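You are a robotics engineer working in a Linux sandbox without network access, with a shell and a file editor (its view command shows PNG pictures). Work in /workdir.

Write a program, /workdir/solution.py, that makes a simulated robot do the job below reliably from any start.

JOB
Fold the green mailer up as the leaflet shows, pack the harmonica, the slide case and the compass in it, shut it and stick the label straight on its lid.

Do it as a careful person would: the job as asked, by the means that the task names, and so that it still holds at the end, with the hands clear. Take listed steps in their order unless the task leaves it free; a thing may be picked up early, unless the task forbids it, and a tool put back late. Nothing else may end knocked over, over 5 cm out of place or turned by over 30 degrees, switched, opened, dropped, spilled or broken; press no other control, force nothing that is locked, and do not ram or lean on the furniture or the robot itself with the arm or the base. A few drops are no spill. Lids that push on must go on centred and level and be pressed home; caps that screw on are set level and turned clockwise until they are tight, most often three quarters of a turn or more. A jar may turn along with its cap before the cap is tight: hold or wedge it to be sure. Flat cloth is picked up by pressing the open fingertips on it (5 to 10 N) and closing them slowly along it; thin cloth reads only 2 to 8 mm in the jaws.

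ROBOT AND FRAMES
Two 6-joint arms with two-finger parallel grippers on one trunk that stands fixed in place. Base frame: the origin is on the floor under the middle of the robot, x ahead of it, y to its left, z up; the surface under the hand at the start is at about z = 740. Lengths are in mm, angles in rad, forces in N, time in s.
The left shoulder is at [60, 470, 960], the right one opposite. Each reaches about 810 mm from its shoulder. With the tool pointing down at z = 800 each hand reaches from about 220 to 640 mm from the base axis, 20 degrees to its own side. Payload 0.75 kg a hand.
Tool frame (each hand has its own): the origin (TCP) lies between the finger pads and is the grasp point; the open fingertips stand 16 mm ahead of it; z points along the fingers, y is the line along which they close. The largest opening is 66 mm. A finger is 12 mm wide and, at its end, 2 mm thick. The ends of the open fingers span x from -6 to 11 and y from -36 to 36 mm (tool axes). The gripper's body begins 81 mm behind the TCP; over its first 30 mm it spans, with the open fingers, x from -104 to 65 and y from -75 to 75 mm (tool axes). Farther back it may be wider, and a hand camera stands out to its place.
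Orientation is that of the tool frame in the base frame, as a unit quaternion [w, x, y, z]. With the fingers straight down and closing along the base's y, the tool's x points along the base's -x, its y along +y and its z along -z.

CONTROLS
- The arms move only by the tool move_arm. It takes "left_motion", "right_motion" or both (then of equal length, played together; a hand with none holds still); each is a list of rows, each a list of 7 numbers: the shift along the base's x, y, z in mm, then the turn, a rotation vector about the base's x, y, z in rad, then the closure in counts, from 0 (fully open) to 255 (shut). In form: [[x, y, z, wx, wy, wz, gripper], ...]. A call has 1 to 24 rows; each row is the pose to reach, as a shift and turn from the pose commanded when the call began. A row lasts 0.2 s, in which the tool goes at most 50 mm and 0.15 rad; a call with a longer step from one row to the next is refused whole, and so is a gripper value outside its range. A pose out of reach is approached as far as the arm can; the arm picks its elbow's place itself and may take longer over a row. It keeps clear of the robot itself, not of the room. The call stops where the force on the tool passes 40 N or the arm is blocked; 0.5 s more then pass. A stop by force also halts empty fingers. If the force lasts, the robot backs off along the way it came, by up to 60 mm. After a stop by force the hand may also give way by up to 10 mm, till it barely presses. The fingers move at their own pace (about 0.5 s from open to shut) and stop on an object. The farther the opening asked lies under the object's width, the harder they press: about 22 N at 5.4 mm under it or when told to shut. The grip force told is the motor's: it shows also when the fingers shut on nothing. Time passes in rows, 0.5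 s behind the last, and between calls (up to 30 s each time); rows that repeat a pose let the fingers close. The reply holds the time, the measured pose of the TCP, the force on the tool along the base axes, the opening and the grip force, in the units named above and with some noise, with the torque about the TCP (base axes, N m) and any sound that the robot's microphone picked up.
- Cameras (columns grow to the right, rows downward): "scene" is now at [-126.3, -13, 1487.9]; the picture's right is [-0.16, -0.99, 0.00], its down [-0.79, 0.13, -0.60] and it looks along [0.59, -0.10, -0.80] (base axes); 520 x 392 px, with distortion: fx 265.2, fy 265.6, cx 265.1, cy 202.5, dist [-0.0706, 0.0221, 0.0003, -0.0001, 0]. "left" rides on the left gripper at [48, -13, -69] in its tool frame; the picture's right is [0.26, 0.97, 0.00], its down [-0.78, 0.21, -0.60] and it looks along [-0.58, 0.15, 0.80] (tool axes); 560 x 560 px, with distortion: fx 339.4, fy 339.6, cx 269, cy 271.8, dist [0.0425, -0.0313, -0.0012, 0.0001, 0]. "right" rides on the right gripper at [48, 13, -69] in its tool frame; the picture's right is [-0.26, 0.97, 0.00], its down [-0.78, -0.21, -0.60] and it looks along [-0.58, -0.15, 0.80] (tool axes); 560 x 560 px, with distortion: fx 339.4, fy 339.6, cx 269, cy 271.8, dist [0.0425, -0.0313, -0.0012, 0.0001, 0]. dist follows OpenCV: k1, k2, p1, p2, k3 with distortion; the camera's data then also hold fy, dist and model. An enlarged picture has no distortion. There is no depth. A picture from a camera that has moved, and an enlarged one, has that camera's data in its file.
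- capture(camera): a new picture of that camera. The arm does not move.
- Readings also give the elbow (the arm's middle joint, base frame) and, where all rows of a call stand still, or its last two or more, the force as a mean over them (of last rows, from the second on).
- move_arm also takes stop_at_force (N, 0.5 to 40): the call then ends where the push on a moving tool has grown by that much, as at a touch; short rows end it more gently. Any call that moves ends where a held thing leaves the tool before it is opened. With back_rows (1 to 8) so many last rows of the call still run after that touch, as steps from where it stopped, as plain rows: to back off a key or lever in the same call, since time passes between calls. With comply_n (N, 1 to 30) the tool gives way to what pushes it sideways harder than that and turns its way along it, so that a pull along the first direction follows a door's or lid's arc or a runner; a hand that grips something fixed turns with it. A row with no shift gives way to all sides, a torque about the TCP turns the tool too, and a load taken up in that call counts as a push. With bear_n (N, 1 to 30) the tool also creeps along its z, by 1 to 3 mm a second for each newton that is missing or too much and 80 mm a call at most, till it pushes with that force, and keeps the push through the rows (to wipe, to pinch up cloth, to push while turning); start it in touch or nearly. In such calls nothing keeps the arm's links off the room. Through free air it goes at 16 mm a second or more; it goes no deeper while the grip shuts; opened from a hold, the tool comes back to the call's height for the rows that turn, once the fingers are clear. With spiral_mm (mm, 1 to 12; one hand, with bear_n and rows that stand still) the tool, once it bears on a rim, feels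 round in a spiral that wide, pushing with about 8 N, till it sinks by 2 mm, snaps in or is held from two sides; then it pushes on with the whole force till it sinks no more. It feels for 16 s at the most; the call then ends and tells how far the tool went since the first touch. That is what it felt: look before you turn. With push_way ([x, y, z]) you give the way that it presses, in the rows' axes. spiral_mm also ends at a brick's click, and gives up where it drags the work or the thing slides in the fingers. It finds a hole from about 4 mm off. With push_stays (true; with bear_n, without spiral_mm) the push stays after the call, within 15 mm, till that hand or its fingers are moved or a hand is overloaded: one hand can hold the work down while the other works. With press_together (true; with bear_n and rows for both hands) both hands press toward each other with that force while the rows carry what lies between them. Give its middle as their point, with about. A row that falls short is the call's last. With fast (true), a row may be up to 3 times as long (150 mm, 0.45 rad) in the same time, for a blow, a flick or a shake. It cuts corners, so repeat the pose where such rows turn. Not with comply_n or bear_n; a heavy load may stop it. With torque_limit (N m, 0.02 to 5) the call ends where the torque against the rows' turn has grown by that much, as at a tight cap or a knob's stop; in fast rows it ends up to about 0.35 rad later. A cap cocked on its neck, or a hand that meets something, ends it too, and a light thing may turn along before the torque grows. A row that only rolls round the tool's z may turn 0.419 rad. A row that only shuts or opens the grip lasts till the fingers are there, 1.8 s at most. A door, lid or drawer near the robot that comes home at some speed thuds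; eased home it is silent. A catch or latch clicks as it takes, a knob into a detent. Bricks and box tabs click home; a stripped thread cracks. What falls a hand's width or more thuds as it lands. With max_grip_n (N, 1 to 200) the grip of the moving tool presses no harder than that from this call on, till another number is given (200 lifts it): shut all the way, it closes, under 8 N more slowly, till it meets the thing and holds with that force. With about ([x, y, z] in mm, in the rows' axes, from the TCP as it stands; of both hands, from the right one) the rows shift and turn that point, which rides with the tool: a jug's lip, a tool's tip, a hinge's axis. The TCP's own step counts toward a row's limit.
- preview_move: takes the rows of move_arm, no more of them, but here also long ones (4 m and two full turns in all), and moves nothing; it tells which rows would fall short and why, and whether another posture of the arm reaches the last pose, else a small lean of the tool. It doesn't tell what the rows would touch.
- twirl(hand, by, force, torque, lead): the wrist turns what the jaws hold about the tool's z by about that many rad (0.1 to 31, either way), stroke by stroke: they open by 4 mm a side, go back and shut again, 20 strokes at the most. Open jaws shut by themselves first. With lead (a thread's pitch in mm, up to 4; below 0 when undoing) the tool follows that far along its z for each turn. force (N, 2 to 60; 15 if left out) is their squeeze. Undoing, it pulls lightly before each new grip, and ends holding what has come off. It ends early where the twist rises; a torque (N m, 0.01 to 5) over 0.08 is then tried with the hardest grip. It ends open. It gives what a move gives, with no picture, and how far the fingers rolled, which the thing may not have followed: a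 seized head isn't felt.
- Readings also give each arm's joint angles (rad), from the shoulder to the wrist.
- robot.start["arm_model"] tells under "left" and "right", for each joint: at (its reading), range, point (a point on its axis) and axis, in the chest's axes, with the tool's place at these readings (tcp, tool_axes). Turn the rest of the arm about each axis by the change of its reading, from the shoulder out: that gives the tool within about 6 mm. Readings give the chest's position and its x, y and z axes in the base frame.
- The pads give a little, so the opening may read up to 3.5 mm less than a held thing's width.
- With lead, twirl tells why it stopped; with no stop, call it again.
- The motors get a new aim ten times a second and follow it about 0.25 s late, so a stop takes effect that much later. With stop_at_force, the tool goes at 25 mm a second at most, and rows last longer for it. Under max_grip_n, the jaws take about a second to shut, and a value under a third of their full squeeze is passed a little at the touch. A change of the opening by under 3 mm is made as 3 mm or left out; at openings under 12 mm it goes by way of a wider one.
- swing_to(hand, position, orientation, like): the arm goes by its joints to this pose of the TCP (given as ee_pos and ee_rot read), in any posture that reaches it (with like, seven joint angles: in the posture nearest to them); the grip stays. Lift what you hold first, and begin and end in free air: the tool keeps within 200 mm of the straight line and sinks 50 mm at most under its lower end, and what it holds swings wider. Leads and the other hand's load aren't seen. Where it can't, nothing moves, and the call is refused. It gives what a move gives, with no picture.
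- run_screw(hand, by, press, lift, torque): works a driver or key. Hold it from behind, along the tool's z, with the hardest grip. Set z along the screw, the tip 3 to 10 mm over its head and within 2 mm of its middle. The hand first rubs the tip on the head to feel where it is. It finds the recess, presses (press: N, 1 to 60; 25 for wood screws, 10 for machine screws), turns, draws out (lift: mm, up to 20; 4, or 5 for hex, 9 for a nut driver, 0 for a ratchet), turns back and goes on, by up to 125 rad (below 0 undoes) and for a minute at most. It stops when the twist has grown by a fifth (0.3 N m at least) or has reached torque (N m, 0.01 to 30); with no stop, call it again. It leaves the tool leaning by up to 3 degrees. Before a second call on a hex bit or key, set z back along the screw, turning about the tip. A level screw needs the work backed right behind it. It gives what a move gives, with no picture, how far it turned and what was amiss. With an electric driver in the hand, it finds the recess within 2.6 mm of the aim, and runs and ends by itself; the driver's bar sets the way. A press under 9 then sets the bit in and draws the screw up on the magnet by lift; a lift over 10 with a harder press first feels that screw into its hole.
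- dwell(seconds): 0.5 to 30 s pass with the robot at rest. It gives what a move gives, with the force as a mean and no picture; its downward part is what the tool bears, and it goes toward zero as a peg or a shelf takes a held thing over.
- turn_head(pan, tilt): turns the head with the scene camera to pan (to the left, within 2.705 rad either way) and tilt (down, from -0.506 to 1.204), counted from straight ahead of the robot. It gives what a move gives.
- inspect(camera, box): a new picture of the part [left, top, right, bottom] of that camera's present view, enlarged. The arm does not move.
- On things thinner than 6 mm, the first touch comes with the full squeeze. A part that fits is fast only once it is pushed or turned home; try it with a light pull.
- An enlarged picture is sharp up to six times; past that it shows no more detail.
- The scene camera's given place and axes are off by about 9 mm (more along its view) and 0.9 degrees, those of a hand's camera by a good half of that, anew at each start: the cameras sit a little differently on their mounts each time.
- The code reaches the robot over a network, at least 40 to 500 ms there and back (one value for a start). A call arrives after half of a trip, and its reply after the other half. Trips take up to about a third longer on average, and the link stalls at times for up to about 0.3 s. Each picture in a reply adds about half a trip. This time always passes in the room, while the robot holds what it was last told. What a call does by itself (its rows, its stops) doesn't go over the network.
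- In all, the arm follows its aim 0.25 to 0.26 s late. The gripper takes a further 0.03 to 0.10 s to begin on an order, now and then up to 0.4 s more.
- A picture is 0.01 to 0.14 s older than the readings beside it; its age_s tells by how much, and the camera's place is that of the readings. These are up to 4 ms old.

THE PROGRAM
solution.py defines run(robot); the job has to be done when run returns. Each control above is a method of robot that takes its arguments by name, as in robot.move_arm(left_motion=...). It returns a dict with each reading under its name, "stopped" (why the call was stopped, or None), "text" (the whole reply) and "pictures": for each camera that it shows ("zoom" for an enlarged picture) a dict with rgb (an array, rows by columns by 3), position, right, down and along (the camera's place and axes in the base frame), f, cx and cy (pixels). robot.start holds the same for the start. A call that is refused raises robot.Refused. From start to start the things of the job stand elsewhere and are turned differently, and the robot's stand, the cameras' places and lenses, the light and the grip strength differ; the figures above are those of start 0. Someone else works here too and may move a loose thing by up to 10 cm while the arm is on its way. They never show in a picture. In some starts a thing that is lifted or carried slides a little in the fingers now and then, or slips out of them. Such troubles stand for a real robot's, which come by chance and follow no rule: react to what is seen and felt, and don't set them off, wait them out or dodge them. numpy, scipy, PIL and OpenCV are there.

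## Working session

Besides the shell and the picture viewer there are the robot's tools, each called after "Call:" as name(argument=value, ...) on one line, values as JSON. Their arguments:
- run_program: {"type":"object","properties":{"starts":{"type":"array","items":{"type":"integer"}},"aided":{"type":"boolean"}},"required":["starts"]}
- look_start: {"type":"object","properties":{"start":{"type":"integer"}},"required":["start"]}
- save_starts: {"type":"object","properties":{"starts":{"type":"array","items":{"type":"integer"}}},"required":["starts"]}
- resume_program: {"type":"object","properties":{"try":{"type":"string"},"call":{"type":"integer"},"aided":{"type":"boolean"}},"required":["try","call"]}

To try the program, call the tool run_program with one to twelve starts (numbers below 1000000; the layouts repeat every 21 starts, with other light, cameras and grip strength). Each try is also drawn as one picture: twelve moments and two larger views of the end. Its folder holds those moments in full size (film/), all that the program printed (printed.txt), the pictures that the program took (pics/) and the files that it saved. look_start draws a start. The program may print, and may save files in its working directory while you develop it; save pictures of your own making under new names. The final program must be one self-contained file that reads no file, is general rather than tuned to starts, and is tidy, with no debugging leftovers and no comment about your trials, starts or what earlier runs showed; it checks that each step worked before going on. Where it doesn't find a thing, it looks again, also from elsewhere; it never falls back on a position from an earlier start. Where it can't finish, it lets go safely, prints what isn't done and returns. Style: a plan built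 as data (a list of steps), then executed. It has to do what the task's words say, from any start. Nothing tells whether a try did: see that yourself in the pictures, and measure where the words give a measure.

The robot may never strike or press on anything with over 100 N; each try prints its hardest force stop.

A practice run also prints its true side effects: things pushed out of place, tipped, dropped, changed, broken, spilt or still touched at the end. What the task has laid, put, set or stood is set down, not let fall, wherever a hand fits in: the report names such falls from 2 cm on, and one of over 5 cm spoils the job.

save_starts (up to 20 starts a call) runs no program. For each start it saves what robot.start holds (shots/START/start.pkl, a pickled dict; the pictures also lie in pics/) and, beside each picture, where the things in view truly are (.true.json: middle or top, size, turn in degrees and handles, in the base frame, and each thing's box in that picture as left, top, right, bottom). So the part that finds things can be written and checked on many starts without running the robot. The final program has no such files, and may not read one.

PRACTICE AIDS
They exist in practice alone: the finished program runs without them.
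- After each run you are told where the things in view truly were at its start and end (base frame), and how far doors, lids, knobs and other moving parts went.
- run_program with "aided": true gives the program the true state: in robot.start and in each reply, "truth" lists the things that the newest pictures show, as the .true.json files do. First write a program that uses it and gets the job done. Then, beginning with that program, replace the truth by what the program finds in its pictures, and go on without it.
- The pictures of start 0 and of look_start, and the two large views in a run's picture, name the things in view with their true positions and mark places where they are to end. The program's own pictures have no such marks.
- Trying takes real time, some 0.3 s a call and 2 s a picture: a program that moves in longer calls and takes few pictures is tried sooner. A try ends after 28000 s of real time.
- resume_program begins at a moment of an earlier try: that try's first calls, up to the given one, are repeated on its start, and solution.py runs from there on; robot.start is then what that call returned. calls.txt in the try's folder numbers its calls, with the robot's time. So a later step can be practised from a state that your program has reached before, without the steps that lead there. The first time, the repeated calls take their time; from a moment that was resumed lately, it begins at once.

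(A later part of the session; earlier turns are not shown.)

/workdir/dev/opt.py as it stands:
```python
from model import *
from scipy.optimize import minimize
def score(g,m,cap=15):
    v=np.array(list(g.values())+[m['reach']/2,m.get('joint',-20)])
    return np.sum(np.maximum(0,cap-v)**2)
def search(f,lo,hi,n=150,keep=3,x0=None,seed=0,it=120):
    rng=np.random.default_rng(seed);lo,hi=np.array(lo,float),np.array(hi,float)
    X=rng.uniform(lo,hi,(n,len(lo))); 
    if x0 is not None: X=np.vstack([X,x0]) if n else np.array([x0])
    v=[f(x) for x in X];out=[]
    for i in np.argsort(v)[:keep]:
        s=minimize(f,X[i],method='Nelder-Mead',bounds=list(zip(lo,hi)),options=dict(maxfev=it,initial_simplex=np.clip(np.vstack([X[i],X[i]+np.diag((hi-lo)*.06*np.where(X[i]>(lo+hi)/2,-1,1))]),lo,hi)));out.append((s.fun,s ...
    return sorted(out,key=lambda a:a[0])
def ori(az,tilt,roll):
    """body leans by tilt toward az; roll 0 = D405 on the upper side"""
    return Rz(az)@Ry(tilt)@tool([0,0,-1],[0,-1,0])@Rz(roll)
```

```bash
cd /workdir; cat src/30_vision.py | head -150; cat src/40_things.py
```

```text
# ---------------------------------------------------------------- pictures

def camera_axes(view):
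    u, _, v = np.linalg.svd(np.c_[view["right"], view["down"], view["along"]])
    return u @ v


def placed(view, position, axes):
    return {**view, "position": position, "right": axes[:, 0], "down": axes[:, 1], "along": axes[:, 2]}


def nudged(view, change):
    """The view with its camera turned by change[:3] and shifted by change[3:]."""
    return placed(view, view["position"] + change[3:], spin(change[:3]) @ camera_axes(view))


def project(view, points):
    ray = (np.asarray(points, float) - view["position"]) @ camera_axes(view)
    x, y = ray[..., 0] / ray[..., 2], ray[..., 1] / ray[..., 2]
    if view.get("dist") is not None:
        k1, k2, p1, p2, k3 = view["dist"]
        r = x * x + y * y
        gain = 1 + k1 * r + k2 * r ** 2 + k3 * r ** 3
        x, y = (x * gain + 2 * p1 * x * y + p2 * (r + 2 * x * x),
                y * gain + p1 * (r + 2 * y * y) + 2 * p2 * x * y)
    return np.stack([view["f"] * x + view["cx"], view.get("fy", view["f"]) * y + view["cy"]], -1)


def blur(image, sigma):
    return cv2.GaussianBlur(np.asarray(image, np.float32), (0, 0), sigma)


def blobs(mask, size):
    """The parts of a mask that are at least size pixels thick."""
    return cv2.morphologyEx(mask.astype(np.uint8), cv2.MORPH_OPEN, np.ones((size, size)))


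def green_and_hidden(view):
    """How much each pixel is green card (0 to 1), and where an arm hides the card."""
    rgb = blur(view["rgb"], .6)
    light = rgb.mean(-1)
    green = rgb[..., 1] - (rgb[..., 0] + rgb[..., 2]) / 2
    tint = blur(green, 1) / (blur(light, 1) + 8)
    plain = tint < .2
    bright = plain & (light > np.percentile(light[plain], 55))
    table_tint, table_light = np.median(tint[bright]), np.median(light[bright])
    dark = plain & (light < table_light * np.where(tint < table_tint - .025, .85, .66))
    hidden = cv2.dilate(blobs(dark, 7), np.ones((7, 7)))
    return np.clip((green / (light + 8) - table_tint - .07) / .18, 0, 1), hidden > 0


# ---------------------------------------------------------------- following the mailer

POSE = ("x", "y", "yaw")


class Tracker:
    """Fits a drawing of the mailer to one picture. A state is a dict of x, y, yaw and the folds."""

    def __init__(self, view):
        self.view = view
        self.green, hidden = green_and_hidden(view)
        self.weight = np.float32(~hidden)

    def frames(self, state):
        rot, origin = frame((state["x"], state["y"], np.radians(state["yaw"])))
        return {name: (rot @ r, rot @ t + origin) for name, (r, t) in fold_frames(state).items()}

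    def cuts_in_view(self, state):
        """For each panel, the pieces of cut edge that face the camera and that no panel hides."""
        frames, eye = self.frames(state), self.view["position"]
        middles = np.vstack([at_height(CUTS[n][:, :2].mean(1), CARD / 2) @ r.T + t for n, (r, t) in frames.items()])
        normals = np.vstack([at_height(CUTS[n][:, 2], 0) @ r.T for n, (r, _) in frames.items()])
        seen = ((eye - middles) * normals).sum(1) > 0
        for name, (rot, shift) in frames.items():
            points, ways = (middles - shift) @ rot, (eye - middles) @ rot
            share = (CARD / 2 - points[:, 2]) / (ways[:, 2] + 1e-9)
            seen &= ~((share > .002) & within(PANELS[name].outline, points + share[:, None] * ways))
        stops = np.cumsum([len(CUTS[name]) for name in frames])[:-1]
        return {name: CUTS[name][mask] for name, mask in zip(frames, np.split(seen, stops))}

    def draw(self, state, cuts):
        """The mailer's green faces as 1, with the table and the brown cut edges as 0."""
        faces, edges = [], []
        for name, (rot, shift) in self.frames(state).items():
            outline, ends = PANELS[name].outline, cuts[name][:, :2]
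            faces.append(np.vstack([at_height(outline, 0), at_height(outline, CARD)]) @ rot.T + shift)
            edges.append(np.hstack([at_height(ends, .5), at_height(ends[:, ::-1], CARD - .5)]) @ rot.T + shift)
        image = np.zeros(self.green.shape, np.uint8)
        pixels = np.int32(project(self.view, np.vstack(faces)) * 16)
        for corners in np.split(pixels, np.cumsum([len(f) for f in faces])[:-1]):
            cv2.fillConvexPoly(image, cv2.convexHull(corners), 1, shift=4)
        cv2.fillPoly(image, np.int32(project(self.view, np.vstack(edges)) * 16), 0, shift=4)
        return image

    def difference(self, state, cuts, sigma):
        step = max(1, int(sigma))
        image = (self.draw(state, cuts) - self.green) * self.weight
        return blur(cv2.resize(image, None, fx=1 / step, fy=1 / step, interpolation=cv2.INTER_AREA),
                    sigma / step).ravel() * step

    def cost(self, state, sigma=2):
        return float((self.difference(state, self.cuts_in_view(state), sigma) ** 2).sum())

    def scan(self, state, name, angles):
        return min(({**state, name: a} for a in angles), key=self.cost)

    def jump(self, state):
        """The state shifted and turned to where it covers most of the picture's green."""
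        small = dict(dsize=None, fx=.25, fy=.25, interpolation=cv2.INTER_AREA)
        pad = 40
        score = np.pad(cv2.resize((2 * self.green - 1) * self.weight, **small), pad)
        here = np.array([state["x"], state["y"], TABLE])
        pixels_per_mm = (project(self.view, here + np.eye(3)[:2]) - project(self.view, here)).T
        best = []
        for turn in range(-42, 43, 6):
            turned = {**state, "yaw": state["yaw"] + turn}
            shape = cv2.resize(np.float32(self.draw(turned, self.cuts_in_view(turned))), **small)
            _, peak, _, at = cv2.minMaxLoc(cv2.matchTemplate(score, shape, cv2.TM_CCORR))
            dx, dy = np.linalg.solve(pixels_per_mm, (np.array(at) - pad) * 4.0)
            best.append((peak, {**turned, "x": state["x"] + dx, "y": state["y"] + dy}))
        return max(best, key=lambda b: b[0])[1]

    def refine(self, state, spread, sigmas=(8, 8, 4, 4, 2, 2)):
        """Gauss-Newton on the values named in spread, each held to its start by that spread."""
        names, start = list(spread), dict(state)
        pull = np.array([1 / spread[n] for n in names])
        for sigma in sigmas:
            cuts = self.cuts_in_view(state)
            error = self.difference(state, cuts, sigma)
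            columns = []
            for name in names:
                d = (1 + sigma / 4) * (.4 if name == "yaw" else .8 if name in POSE else 1.5)
                low, high = (self.difference({**state, name: state[name] + e}, cuts, sigma) for e in (-d, d))
                columns.append((high - low) / (2 * d))
            slope, moved = np.array(columns), np.array([state[n] - start[n] for n in names])
            change = np.linalg.solve(slope @ slope.T / 4 + np.diag(pull ** 2), -slope @ error / 4 - pull ** 2 * moved)
            state = {**state, **{n: state[n] + c for n, c in zip(names, change)}}
        return state

    def misfit(self, state):
        """The area in which drawing and picture plainly differ, as a share of the green."""
        wrong = blobs(abs(self.draw(state, self.cuts_in_view(state)) - self.green) * self.weight > .7, 5)
        return wrong.sum() / max(1, self.green.sum())


# ---------------------------------------------------------------- finding the other things

class Block(namedtuple("Block", "pose size base")):
    """An upright box that stands base mm above the table. Its length lies along its frame's x."""

    def points(self):
        spans = [np.linspace(-s / 2, s / 2, int(s / 12) + 2) for s in self.size]
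        return to_world(self.pose, lattice(*spans) + [0, 0, self.base + self.size[2] / 2])

    def covers(self, point):
        return (abs(to_local(self.pose, point)[:2]) < np.array(self.size[:2]) / 2).all()


Patch = namedtuple("Patch", "pose length width fullness")
Item = namedtuple("Item", "size round inset coloured colour")
ITEMS = {
    "harmonica": Item((100, 27, 18), False, (86, 23), (5, 13), lambda top: (top.red - .8 * top.yellow - .05) / .15),
    "slide case": Item((54, 54, 17), False, (44, 27), (0, 7), lambda top: (top.yellow - top.red - .3) / .3),
    "compass": Item((50, 50, 16), True, (47, 47), (1, 14), lambda top: (top.yellow + top.red - .6) / .25),
}
BOARD_TOP = 8
LABEL_SIZE = (50, 76, 1)
FEEDER_SIZE = (120, 118, 75)
FEEDER_BEHIND_LABEL = 45
WHOLE_TABLE = ((180, -700), (800, 700))


class TopView:
    """The colours of a picture on a level grid, height mm above the table, between two corners."""

    def __init__(self, view, corners, height, pitch=.5):
        (x0, y0), (x1, y1) = corners
        self.pitch = pitch
        self.grid = np.stack(np.meshgrid(np.arange(x0, x1, pitch), np.arange(y0, y1, pitch), [TABLE + height]), -1)[:, :, 0]
        pixels = np.float32(project(view, self.grid))
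        pixels[(self.grid - view["position"]) @ view["along"] < 30] = -9
        red, green, blue = cv2.split(cv2.remap(blur(view["rgb"], .7), pixels, None, cv2.INTER_LINEAR))
        self.light = (red + green + blue) / 3
        self.yellow = (np.minimum(red, green) - blue) / (self.light + 10)
        self.red = (red - green) / (self.light + 10)
        self.wood = (self.yellow > .15) & (self.red > .07)

    def patches(self, mask, thinnest, gap):
        """The rectangles round the parts of a mask that are thick enough, joined over gaps."""
        mask = blobs(mask, int(thinnest / self.pitch))
        count, labels = cv2.connectedComponents(cv2.dilate(mask, np.ones((int(gap / self.pitch) + 1,) * 2)))
        found = []
        for k in range(1, count):
            hull = cv2.convexHull(np.float32(self.grid[(labels == k) & (mask > 0)][:, :2]))
            (x, y), (a, b), angle = cv2.minAreaRect(hull)
            found.append(Patch(np.array([x, y, np.radians(angle + 90 * (a < b))]), max(a, b), min(a, b),
                               cv2.contourArea(hull) / (a * b + 1)))
        return found


def best_patch(patches, length, width, tolerance):
    def misfit(patch):
        return max(abs(patch.length - length), abs(patch.width - width))

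    return min((p for p in patches if misfit(p) < tolerance), key=misfit, default=None)


def draw_item(item, yaw, slant, pitch):
    """An item's coloured rim and sides as a view with this slant shows them at the level of its top."""
    def outline(size):
        corners = [cos_sin(a) for a in range(0, 360, 10)] if item.round else [(1, 1), (-1, 1), (-1, -1), (1, -1)]
        return (np.array(corners) * size[:2] / 2) @ rot_z(yaw)[:2, :2].T

    half = int((max(item.size) / 2 + 18) / pitch)
    image = np.zeros((2 * half + 1, 2 * half + 1), np.uint8)
    for size, depths, value in ((item.size, item.coloured, 1), (item.inset, (0, item.coloured[0]), 0)):
        points = np.vstack([outline(size) + slant * depth for depth in depths])
        cv2.fillConvexPoly(image, cv2.convexHull(np.int32((points / pitch + half) * 16)), value, shift=4)
    return blur(image, 1)


def match_item(view, item, corners, base, yaws, pitch):
    """How well, and at which pose, an item's drawing fits between two corners."""
    top = TopView(view, corners, base + item.size[2], pitch)
    colour = blur(np.clip(item.colour(top), 0, 1), 1)
    ray = view["position"] - top.grid.mean((0, 1))
    fits = []
    for yaw in yaws:
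        drawing = draw_item(item, yaw, ray[:2] / ray[2], pitch)
        shared, own = (cv2.filter2D(a, -1, b, borderType=cv2.BORDER_CONSTANT) for a, b in (
            (colour, drawing), (colour ** 2, np.float32(blur(drawing, 4 / pitch) > .01))))
        scores = 2 * shared / (own + (drawing ** 2).sum())
        at = np.unravel_index(scores.argmax(), scores.shape)
        fits.append((scores[at], *top.grid[at][:2], np.radians(yaw)))
    return max(fits)


def around(place, reach):
    return np.array(place[:2]) + np.outer([-1, 1], [reach, reach])


def find_item(view, name, corners, least_fit):
    """An item as a block that lies on the board or on the table, or None."""
    item, base = ITEMS[name], BOARD_TOP
    _, *place, yaw = match_item(view, item, corners, base, range(0, 1 if item.round else 180, 6), 1.5)
    near = around(place, max(item.size) / 2 + 20)
    if TopView(view, near, base, 2).wood.mean() < .15:
        base = 0
    yaws = [0] if item.round else np.degrees(yaw) + np.arange(-6, 7)
    fit, *pose = match_item(view, item, near, base, yaws, .5)
    return Block(np.array(pose), item.size, base) if fit > least_fit else None


def find_label(view, corners):
    """The pose of the label on its feeder, with y along it from its free end."""
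    top = TopView(view, corners, FEEDER_SIZE[2])
    paper = cv2.morphologyEx(top.light, cv2.MORPH_CLOSE, np.ones((7, 7)))
    patches = [patch for share in (.9, .85, .78, .7)
               for patch in top.patches(paper > share * np.percentile(paper, 99.5), 1.5, 0)]
    patch = best_patch(patches, *LABEL_SIZE[1::-1], 9)
    return patch and np.array([*patch.pose[:2], (patch.pose[2] + np.pi / 2) % np.pi - np.pi])


def feeder_under(label):
    """The feeder together with the label that hangs over its front."""
    depth = FEEDER_BEHIND_LABEL + (FEEDER_SIZE[1] + LABEL_SIZE[1]) / 2
    middle = to_world(label, [0, (depth - LABEL_SIZE[1]) / 2, 0])
    return Block(np.r_[middle[:2], label[2]], (FEEDER_SIZE[0], depth, FEEDER_SIZE[2]), 0)


def find_board(view):
    top = TopView(view, WHOLE_TABLE, BOARD_TOP, 2)
    patch = best_patch(top.patches(top.wood, 10, 0), 260, 160, 70)
    return patch and Block(patch.pose, (patch.length, patch.width, BOARD_TOP), 0)


def leaflet_points(view):
    """Points that fill the room above the pale paper at the back of the table."""
    top = TopView(view, ((560, -350), (780, 350)), 0, 3)
    pale = (top.light > 1.25 * np.percentile(top.light, 35)) & (top.yellow < .15)
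    foot = top.grid[::4, ::4][blobs(cv2.morphologyEx(np.uint8(pale), cv2.MORPH_CLOSE, np.ones((5, 5))), 7)[::4, ::4] > 0]
    return (foot + np.arange(0, 200, 25)[:, None, None] * UP).reshape(-1, 3)
```

```bash
cd /workdir; sed -n 86,195p dev/steps.py | cut -c1-200; cat dev/logs.py dev/build.py; ls runs | tail -45 | tr '\n' ' '; nproc
```

```text
    g.go(way,v=8)
    g.go({h:[wp(g,P[h],Rs[h]),wp(g,P[h]+Z*90,Rs[h])] for h in HANDS},v=25); sync(g); say(g,'drag')
M=np.diag([-1.,1,1]); MT=np.diag([1.,-1,1])
def side(s,p,R,w=None,F=(0,0,0)):
    return (np.array(p,float),R,w,np.array(F,float)) if s>0 else (M@p,M@R@MT,w,M@F)
def hands(s): return ('right','left') if s>0 else ('left','right')
def holdin(g,s,force=14):
    p,R,*_=side(s,(-24,9,0),ori(240,20,148)); hold(g,hands(s)[1],p[:2],R,force,110)
def ear(g,s,sy,top=137):
    h=hands(s)[0]; k='rbe' if sy>0 else 'rfe'
    def P(a,e=36,dn=-4,d=(0,0,0)):
        az=(-14 if sy>0 else 3)+sy*(30 if sy>0 else 17)*(135-a)/145
        return side(s,on({'B':82,'F':83,k:a},k,95+e,sy*(56.5+28),dn)+d,ori(az,55 if sy>0 else 45,0),0)
    fly(g,h,*P(-10,45,-14,(45,0,80))[:2]); mv(g,h,P(-10,45,-14,(35,0,45)),P(-10,42,-14),v=25)
    mv(g,h,*[P(a) for a in np.linspace(0,top,10)],v=9); peek(g,'ear top'); say(g,'',h); wait(g,16)
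    mv(g,h,*[P(a) for a in np.linspace(top,80,4)],P(70,36,-14),P(70,36,-14,(45,0,60)),v=14); peek(g,'ear done')
def ears(g,s):
    park(g,hands(s)[0]); holdin(g,s); sync(g); ear(g,s,1); ear(g,s,-1); unhold(g,hands(s)[1],110)
def raise_side(g,s):
    h=hands(s)[0]
    R=side(s,Z,spat((1,0),10,-1))[1]
    E=edgelift(g,h,(s*160,0),(s,0),60.5,80,R,push=5); peek(g); wait(g,8)
    mv(g,h,E(80),E(78,12),E(70,30,dz=30),v=12); peek(g,'inner')
    def P(x,z,lam,w=66,F=(0,0,0),y=-8):
        R=spat((1,0),lam,-1); return side(s,np.array([x,y,z])-low(R)*w/2,R,w,F)
    def arc(th,lam,r=62,F=2):
        t=np.radians(th); return P(98.2+r*np.cos(t)+2*np.sin(t),1.4+r*np.sin(t)-2*np.cos(t),lam,F=(-F*np.sin(t),0,F*np.cos(t)))
    mv(g,h,P(235,60,40),P(215,12,50),v=20); g.settle([h]); mv(g,h,P(172,8,50),arc(10,50,68),v=8); peek(g,'under')
    mv(g,h,arc(25,50,62),arc(40,48,56),arc(55,44,52),arc(70,38,48),arc(82,35,45),arc(92,35,45,3),v=7); peek(g,'up'); say(g,'',h); wait(g,10)
    mv(g,h,arc(70,38,45),arc(45,48,45,0),P(175,20,52),P(215,34,60),v=12); peek(g,'out')
def roll(g,s):
    h=hands(s)[0]
    def P(x,z,lam,w=66,F=(0,0,0),y=-12,grip=None):
        R=spat((1,0),lam,-1); u=R@[0,1,0]*np.sign(R[0,1]); return side(s,np.array([x,y,z])-u*w/2,R,w if grip is None else grip,F)
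    I=(-3,0,0)
    mv(g,h,P(200,32,60),P(140,32,60),P(100,32,60,66,I),v=10); peek(g,'60'); say(g,'',h)
    mv(g,h,P(100,32,48,63,I),P(100,32,35,58,I),v=5,w=.06); peek(g,'35')
    mv(g,h,P(100,32,25,52,I),P(100,32,15,45,I),P(100,32,7,39,I),P(100,31,0,33,I),v=4,w=.05); peek(g,'0'); say(g,'',h)
    mv(g,h,P(100,30,0,22,I),v=2); peek(g,'w22'); say(g,'',h)
    mv(g,h,P(100,30,0,10,I,grip=0),v=2,hold=3,max_grip_n=22); peek(g,'shut'); say(g,'',h)
def ang(g,k):
    n={'F':'front wall','B':'back wall','lfe':'left front ear','rfe':'right front ear','lbe':'left back ear','rbe':'right back ear','ro':'right outer wall','rt':'right wall top','ri':'right inner wall
    return g.T[n]['now']
def upright(g,s,sy,e0=79,a0=79):
    h=hands(s)[0]; k='rbe' if sy>0 else 'rfe'; wl='B' if sy>0 else 'F'
    def P(a,w,up=0,F=0):
        A={wl:a,k:e0}; R=Rz(sy*(e0-90))@ori(-90,8,180)
        return side(s,on(A,k,95+33,sy*(56.5+38))+Z*up,R,w,(0,0,-F))
    fly(g,h,*P(a0,0,80)[:2]); mv(g,h,P(a0,36,50),P(a0,36),v=20)
    mv(g,h,P(a0,0),hold=3,max_grip_n=15); mv(g,h,P(92,0,0,8),v=3); say(g,'up',h); peek(g)
    mv(g,h,P(88,0),v=4); mv(g,h,P(88,30),hold=1); mv(g,h,P(88,30,70),v=25); peek(g,'rel')
def side2(g,s):
    h=hands(s)[0]
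    R=side(s,Z,spat((1,0),10,-1))[1]
    E=edgelift(g,h,(s*160,0),(s,0),60.5,80,R,push=5); wait(g,5)
    mv(g,h,E(80),E(78,12),E(70,30,dz=30),v=12)
    def P(x,z,lam,w=66,F=(0,0,0),y=-8,grip=None):
        R=spat((1,0),lam,-1); u=R@[0,1,0]*np.sign(R[0,1]); return side(s,np.array([x,y,z])-u*w/2,R,w if grip is None else grip,F)
    def arc(th,lam,r=62,F=2):
        t=np.radians(th); return P(98.2+r*np.cos(t)+3*np.sin(t),1.4+r*np.sin(t)-3*np.cos(t),lam,F=(-F*np.sin(t),0,F*np.cos(t)))
    mv(g,h,P(235,60,40),P(215,12,50),v=20); g.settle([h]); mv(g,h,P(172,8,50),arc(10,52,68),v=8)
    mv(g,h,arc(25,56,58),arc(40,60,48),v=7); peek(g,'40')
    mv(g,h,arc(55,62,42),arc(70,64,36),v=7); peek(g,'70')
    mv(g,h,arc(82,64,34),arc(90,62,32),v=5); peek(g,'90')
    I=(-2,0,0)
    mv(g,h,P(101,32,48,63,I),P(101,32,35,58,I),v=5,w=.06); peek(g,'35')
    mv(g,h,P(101,32,25,52,I),P(101,32,15,45,I),v=4,w=.05); peek(g,'15'); say(g,'',h)
    mv(g,h,P(101,32,7,39,I),P(101,31,0,33,I),v=4,w=.05); peek(g,'0'); say(g,'',h)
    mv(g,h,P(100,30,0,22,I),v=2); peek(g,'w22'); say(g,'',h)
    mv(g,h,P(100,30,0,10,I,grip=0),v=2,hold=3,max_grip_n=22); peek(g,'shut'); say(g,'',h)
def prefold(g,s):
    h=hands(s)[0]
    def O(x,z,lam,F=(0,0,0)):
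        R=spat((1,0),lam,-1); u=R@[0,1,0]*np.sign(R[0,1]); return side(s,np.array([x,0,z])-u*33,R,66,F)
    E=edgelift(g,h,(s*160,0),(s,0),60.5,72,side(s,Z,spat((1,0),10,-1))[1],push=5)
    mv(g,h,O(162,66,16,(-3,0,0)),O(140,70,22,(-3,0,0)),v=5); peek(g,'pre'); wait(g,5)
    mv(g,h,O(175,66,16),O(205,66,10),O(215,110,10),v=14); peek(g,'pre off')
def U(s,x,z,lam,w,F=(0,0,0),y=-8,grip=None,outer=False):
    R=spat((1,0),lam,-1); u=R@[0,1,0]*np.sign(R[0,1]); return side(s,np.array([x,y,z])+u*w/2*(-1 if outer else 1),R,w if grip is None else grip,F)
def side3(g,s):
    h=hands(s)[0]; I=(-2,0,0)
    mv(g,h,U(s,250,90,35,0),U(s,225,30,45,0),v=20)
    mv(g,h,U(s,192,33,46,0,I),U(s,171,55,52,10,I),U(s,147,70,56,35,I),v=8); peek(g,'a')
    mv(g,h,U(s,125,77,58,58,I),U(s,99,82,58,60,I),v=8); peek(g,'b')
    def L(x,z,lam,w,F=I,grip=None): return U(s,x,z,lam,w,F,grip=grip,outer=True)
    mv(g,h,L(112,34,56,60),L(101,34,52,60),v=6); peek(g,'c')
    mv(g,h,L(101,34,35,56),v=5,w=.06); peek(g,'35')
    mv(g,h,L(101,33,25,51),L(101,32,15,45),v=4,w=.05); peek(g,'15'); say(g,'',h)
    mv(g,h,L(101,32,7,39),L(101,31,0,33),v=4,w=.05); peek(g,'0'); say(g,'',h)
    mv(g,h,L(100,30,0,22),v=2); peek(g,'w22'); say(g,'',h)
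    mv(g,h,L(100,30,0,10,grip=0),v=2,hold=3,max_grip_n=15); peek(g,'shut'); say(g,'',h)
def sweep(g,s):
    h=hands(s)[0]
    def O(ro,ph,d=64.3,dn=-1,fr=0,ft=0,lam=10,w=66,dz=0):
        a,t=np.radians([ro,ro+ph]); e=np.array([np.cos(t),0,np.sin(t)]); n=np.array([-np.sin(t),0,np.cos(t)])
        p=np.array([98.2+58*np.cos(a),0,1.4+58*np.sin(a)+dz])+d*e+dn*n
        return U(s,p[0],p[2],lam,w,-fr*e+ft*n,y=0,outer=True)
    fly(g,h,*O(0,0,72,dz=70)[:2]); mv(g,h,O(0,0,72,dz=50),O(0,0,69,dz=5),v=25); g.settle([h])
    mv(g,h,O(0,0,67,ft=-3),O(0,0,fr=6,ft=-3),v=2.5); say(g,'edge',h)
    mv(g,h,O(1,3,fr=5,ft=1),O(3,11,fr=5,ft=1),O(6,20,fr=5,ft=1),O(10,30,fr=4,ft=1),O(15,38,fr=4,ft=1),v=5); peek(g,'15/38')
    mv(g,h,O(22,45,62,-2,3,2),O(30,52,60,-2,1,2,12,55),O(39,58,58,-2,0,2,14,45),v=6); peek(g,'39/58')
    mv(g,h,O(48,64,57,-2,0,2,16,35),O(62,72,56,-2,0,2,20,25),O(76,76,55,-2,0,2,25,20),v=7); peek(g,'76/76'); say(g,'',h); wait(g,8)
    mv(g,h,O(60,60,55,-3,0,0,25,20),O(42,42,55,-5,0,0,25,20),O(36,30,55,-20,0,0,30,20),v=14); peek(g,'off')
def roll2(g,s):
    h=hands(s)[0]; I=(-2,0,0)
    def L(x,z,lam,w,F=I,grip=None): return U(s,x,z,lam,w,F,grip=grip,outer=True)
    mv(g,h,U(s,215,80,45,30),U(s,205,65,54,64),v=20); sync(g)
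    mv(g,h,U(s,165,68,55,66,I),U(s,135,78,56,66,I),U(s,105,82,56,66,I),v=9); peek(g,'b')
    mv(g,h,L(101,28,54,64),v=6); peek(g,'c')
    mv(g,h,L(101,30,35,58),v=5,w=.06); peek(g,'35')
import sys,glob,pickle,cv2,os; sys.path.insert(0,'/workdir/dev')
import numpy as np, build
P=build.module(); np.set_printoptions(precision=1,suppress=True,linewidth=200)
def pictures(run):
    """log entries that carry a picture taken on purpose, with rgb"""
    L=pickle.load(open('/workdir/runs/%s/log.pkl'%run,'rb')); F=sorted(glob.glob('/workdir/runs/%s/pics/*.png'%run)); out=[]
    E=[(e,k) for e in L for k in e['pictures']]
    for (e,k),f in zip(E[::-1],F[::-1]):
        assert f.endswith(k+'.png'),(f,k)
        out.append({**e,'kind':k,'file':f,'view':{**e['pictures'][k],'rgb':cv2.imread(f)[...,::-1].copy()}})
    return out[::-1]
def fixed(e):
    c=e['kw']['camera']
    if c=='scene': return P.nudged(e['view'],e['scene_error'])
    s=-1 if c=='left' else 1
    return P.hand_view(s,e['joints'][s],e['view'],e['errors'][s])
import glob,sys,types,linecache
def source(): return ''.join(open(f).read() for f in sorted(glob.glob('/workdir/src/[0-9]*.py')))
def module(write=True):
    src=source() if write else open('/workdir/dev/prog.py').read()
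    if write: open('/workdir/dev/prog.py','w').write(src)
    m=types.ModuleType('prog'); sys.modules['prog']=m; linecache.cache['prog']=(len(src),None,src.splitlines(True),'prog'); exec(compile(src,'prog','exec'),m.__dict__); return m
if __name__=='__main__': module(); print('built',len(source().splitlines()),'lines')
053_start11 054_start11 055_start11 056_start11 057_start11 058_start11 059_start11 060_start11 061_start11 062_start11 063_start11 064_start11 065_start11 066_start11 067_start11 068_start11 069_start11 070_start11 071_start0 071_start17 071_start3 071_start6 072_start0 072_start11 072_start3 072_start6 073_start11 074_start0 074_start11 074_start13 074_start6 075_start0 075_start11 075_start13 076_start0 076_start11 076_start6 077_start0 077_start11 077_start6 078_start11 079_start11 080_start11 081_start11 082_start11 2
```

```bash
cd /workdir; for r in 041 044 047 048 050 057; do echo "== $r"; cut -c1-210 runs/${r}_start11/printed.txt | head -30; done
```

```text
== 041
237 b box 371,19,742,-91/0 rfe=84 ro=68 rt=56 ri=3 rbe=83
239 c box 371,19,742,-91/0 rfe=91 ro=89 rt=66 ri=8 rbe=95
241 d box 371,19,741,-91/0 rfe=105 ro=92 rt=70 ri=29 rbe=105
241  box 371,19,741,-91/0 rfe=105 ro=92 rt=70 ri=29 rbe=105 | r w44/4 e[-3.3  2.8  8.5] f[ 9 -3  7]
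  [242] stopped in row 6 (right hand): the held thing left the tool; the commanded pose is now the measured one
244 0 box 371,20,742,-91/0 rfe=89 ro=88 rt=64 ri=77 rbe=90
244  box 371,20,742,-91/0 rfe=89 ro=88 rt=64 ri=77 rbe=90 | r w30/1 e[-1.2  2.2  7.5] f[ 6 -2  1]
  [245] stopped in row 3 (right hand): the held thing left the tool; the commanded pose is now the measured one
  [246] stopped in row 2 (right hand): the held thing left the tool; the commanded pose is now the measured one
248 w20 box 374,21,741,-90/0 rfe=90 ro=89 rt=66 ri=93 rbe=90
248  box 374,21,741,-90/0 rfe=90 ro=89 rt=66 ri=93 rbe=90 | r w20/3 e[-1.4  6.  12.1] f[ 9 -3  6]
250 shut box 373,21,742,-91/0 rfe=90 ro=90 rt=67 ri=112 rbe=90
250  box 373,21,742,-91/0 rfe=90 ro=90 rt=67 ri=112 rbe=90 | r w10/12 e[-2.5  5.5 12.1] f[-1  4 -1]
252 hard box 373,21,741,-91/0 rfe=90 ro=90 rt=66 ri=114 rbe=90
252  box 373,21,741,-91/0 rfe=90 ro=90 rt=66 ri=114 rbe=90 | r w8/25 e[-2.3  5.5 11.9] f[ 4 -1 16]
== 044
245 on ears box 371,21,741,-91/0 lfe=76 ro=92 lbe=73 rt=74 ri=28 | l w65/0 e[-1.3  1.9  2.3] f[ 3  5 14] | r w43/2 e[-4.6  2.5  6.8] f[ 5 -2  5]
246  box 371,21,741,-91/0 lfe=76 ro=92 lbe=73 rt=74 ri=28
247 closed box 370,21,741,-91/0 lfe=76 ro=90 lbe=77 rt=78 ri=27 | l w36/0 e[-0.3  2.1  5.1] f[-3 -5 16] | r w43/1 e[-4.3  2.   5.7] f[4 0 5]
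248  box 370,21,741,-91/0 lfe=76 ro=90 lbe=77 rt=78 ri=27
  [249] stopped in row 6 (right hand): the held thing left the tool
252 0 box 371,22,741,-91/0 lfe=76 ro=90 lbe=79 rt=99 ri=40
252  box 371,22,741,-91/0 lfe=76 ro=90 lbe=79 rt=99 ri=40 | r w29/2 e[-2.9  2.6  5.8] f[ 9 -3  6]
  [253] stopped in row 4 (right hand): the held thing left the tool
256 w20 box 371,25,741,-92/0 lfe=76 ro=90 lbe=77 rt=98 ri=60
256  box 371,25,741,-92/0 lfe=76 ro=90 lbe=77 rt=98 ri=60 | r w19/23 e[-4.5  2.3  6.6] f[ 3 -3 11]
258 shut box 371,24,741,-92/0 lfe=76 ro=89 lbe=77 rt=98 ri=63
258  box 371,24,741,-92/0 lfe=76 ro=89 lbe=77 rt=98 ri=63 | r w19/14 e[-8.2  1.7  8.7] f[-12   5   4]
260 hard box 371,24,741,-92/0 lfe=76 ro=89 lbe=77 rt=96 ri=66
260  box 371,24,741,-92/0 lfe=76 ro=89 lbe=77 rt=96 ri=66 | r w18/24 e[-8.1  1.9  8.5] f[-8  3 23]
== 047
270 r off box 370,18,742,-92/0 F=87 lfe=72 B=92 lbe=66
273 l off box 370,19,741,-91/0 lfe=71 rfe=83 ro=52 rt=53 ri=64
275 later box 370,19,741,-91/0 lfe=71 rfe=83 ro=52 rt=53 ri=64
== 048
268 w16 box 372,20,744,-91/1 F=87 ro=90 rt=70 ri=105 | r w16/1 e[ 0.5 -0.5 -2.5] f[-6  4 -3]
269 n3 box 372,19,744,-91/2 ro=90 rt=70 ri=110 | r w9/10 e[ 1.  -0.2 -1.3] f[-7  4  0]
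270  box 372,19,744,-91/2 ro=90 rt=70 ri=110
272  box 372,19,745,-91/2 ro=90 rt=70 ri=110
273 n5 box 372,19,745,-91/2 ro=90 rt=70 ri=110 | r w9/11 e[ 1.3 -0.1 -0.1] f[-4  2 -3]
274  box 372,19,745,-91/2 lo=2 ro=90 rt=70 ri=110
276  box 372,19,745,-91/2 lo=2 ro=90 rt=70 ri=110
277 n8 box 372,19,745,-91/2 lo=2 ro=90 rt=70 ri=110 | r w9/10 e[1.4 0.  1.2] f[-3  1 -3]
278  box 372,19,745,-91/2 lo=2 ro=90 rt=70 ri=110
280  box 372,19,746,-91/2 lo=2 ro=90 rt=70 ri=110
281 down box 371,18,741,-92/0 ro=90 rt=73 ri=108 | r w9/10 e[ 3.5 -2.3 -6.9] f[-6  4  8]
282  box 371,18,741,-92/0 ro=90 rt=73 ri=107
  [283] heard: click, click
283 roll box 372,19,744,-92/1 ro=90 rt=80 ri=101 | r w16/9 e[ 4.3  0.3 -2.9] f[12 -5  5]
284  box 372,19,744,-92/1 ro=90 rt=80 ri=101
== 050
242  box 371,19,741,-91/0 ro=92 rt=74 ri=27 | r w43/2 e[-2.3  1.8  7.5] f[ 9 -5  7]
  [243] stopped in row 7 (right hand): the held thing left the tool
246 20 box 371,19,741,-91/0 F=81 ro=89 rt=66 ri=103
246  box 371,19,741,-91/0 F=81 ro=89 rt=66 ri=103 | r w21/1 e[ 3.1 -2.3 -4. ] f[ 1 -1  3]
247 shut box 371,19,742,-91/0 F=82 ro=90 rt=66 ri=114 | r w10/10 e[ 0.1 -3.  -3.8] f[-10   4   1]
249 down box 371,19,741,-91/0 F=82 ro=90 rt=66 ri=114
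250 roll 0 box 371,19,741,-91/0 F=82 ro=90 rt=66 ri=114 | r w8/16 e[ 0.7 -2.9 -4.2] f[ 7 -6  7]
251  box 371,19,741,-91/0 F=82 ro=90 rt=66 ri=113
252 roll -7 box 371,19,741,-91/0 F=82 ro=90 rt=67 ri=113 | r w10/10 e[ 1.2 -3.1 -4.3] f[ 3 -2  7]
253  box 371,19,741,-91/0 F=82 ro=90 rt=67 ri=113
254 roll -14 box 371,19,741,-91/0 F=82 ro=90 rt=68 ri=112 | r w16/11 e[ 3.5 -2.7 -4.5] f[13 -7 10]
255  box 371,19,741,-91/0 F=82 ro=90 rt=68 ri=112
256 roll -20 box 371,19,741,-91/0 F=82 ro=90 rt=68 ri=112 | r w22/12 e[ 5.3 -1.6 -5.2] f[16 -9 10]
257  box 371,19,741,-91/0 F=82 ro=90 rt=68 ri=112
== 057
320 table box 367,-68,741,-90/0 lfe=92 | l w66/0 e[-0.4 -1.4  0.3] f[-2 -2 17]
321 edge box 365,-64,742,-90/0 lbe=88 | l w66/0 e[-0.7 -2.1  0.5] f[-22  -7  10]
322 lift box 365,-69,741,-90/0 lfe=92 lt=15 lbe=88 li=52 | l w66/0 e[-1.6 -1.6 -3.8] f[-8 -3  4]
323  box 365,-69,741,-90/0 lfe=92 lt=15 lbe=88 li=53
326 pried box 365,-69,741,-90/0 F=88 lt=4 li=30
329 15/40 box 366,-66,742,-90/0 lfe=92 lo=11 lt=9 li=43
331 39/58 box 366,-65,742,-90/0 lfe=92 lt=13 li=55
333 76/76 box 366,-66,741,-90/0 lfe=92 lo=75 lt=15 li=70
333  box 366,-66,741,-90/0 lfe=92 lo=75 lt=15 li=70 | l w20/0 e[-0.3  0.   0.4] f[-5 -4  2]
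336 off box 366,-66,741,-90/0 lo=33 lt=2 li=34
340 b box 366,-66,741,-90/0 lfe=92 lo=71 lt=7 li=52
342 c box 366,-66,741,-90/0 lfe=92 lo=90 lt=12 lbe=90 li=69
344 d box 366,-66,741,-90/0 lfe=92 lo=90 lt=14 lbe=90 li=93
344  box 366,-66,741,-90/0 lfe=92 lo=90 lt=14 lbe=90 li=93 | l w48/0 e[2.6 1.5 5.1] f[-9 -4  4]
346 35 box 366,-68,741,-90/0 lfe=90 lo=89 lt=11 lbe=90 li=134
346  box 366,-68,741,-90/0 lfe=90 lo=89 lt=11 lbe=90 li=134 | l w33/1 e[2.4 1.1 3.8] f[-9 -3  5]
348 w24 box 365,-67,742,-89/0 lfe=90 lo=90 lt=25 lbe=90 li=135
350 shut box 364,-67,742,-89/0 lfe=90 lo=90 lt=58 lbe=90 li=122
350  box 364,-67,742,-89/0 lfe=90 lo=90 lt=58 lbe=90 li=122 | l w9/22 e[ 1.1 -2.7 -3.4] f[13  5 -1]
352 down box 364,-67,741,-89/0 lfe=90 lo=90 lt=59 lbe=90 li=120
353 roll -2 box 364,-67,741,-89/0 lfe=90 lo=90 lt=61 lbe=90 li=119 | l w8/21 e[ 1.5 -3.1 -3.3] f[-2 -2  6]
354  box 364,-67,741,-89/0 lfe=90 lo=90 lt=61 lbe=90 li=119
355 roll -8 box 364,-67,741,-89/0 lfe=90 lo=90 lt=61 lbe=90 li=118 | l w10/25 e[ 1.1 -3.  -3.2] f[-11  -6   8]
356  box 364,-67,741,-89/0 lfe=90 lo=90 lt=61 lbe=90 li=118
357 roll -14 box 365,-68,742,-89/0 lfe=90 lo=90 lt=62 lbe=90 li=118 | l w15/25 e[-0.7 -2.5 -1.7] f[-14  -8   8]
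358  box 365,-68,742,-89/0 lfe=90 lo=90 lt=62 lbe=90 li=118
```

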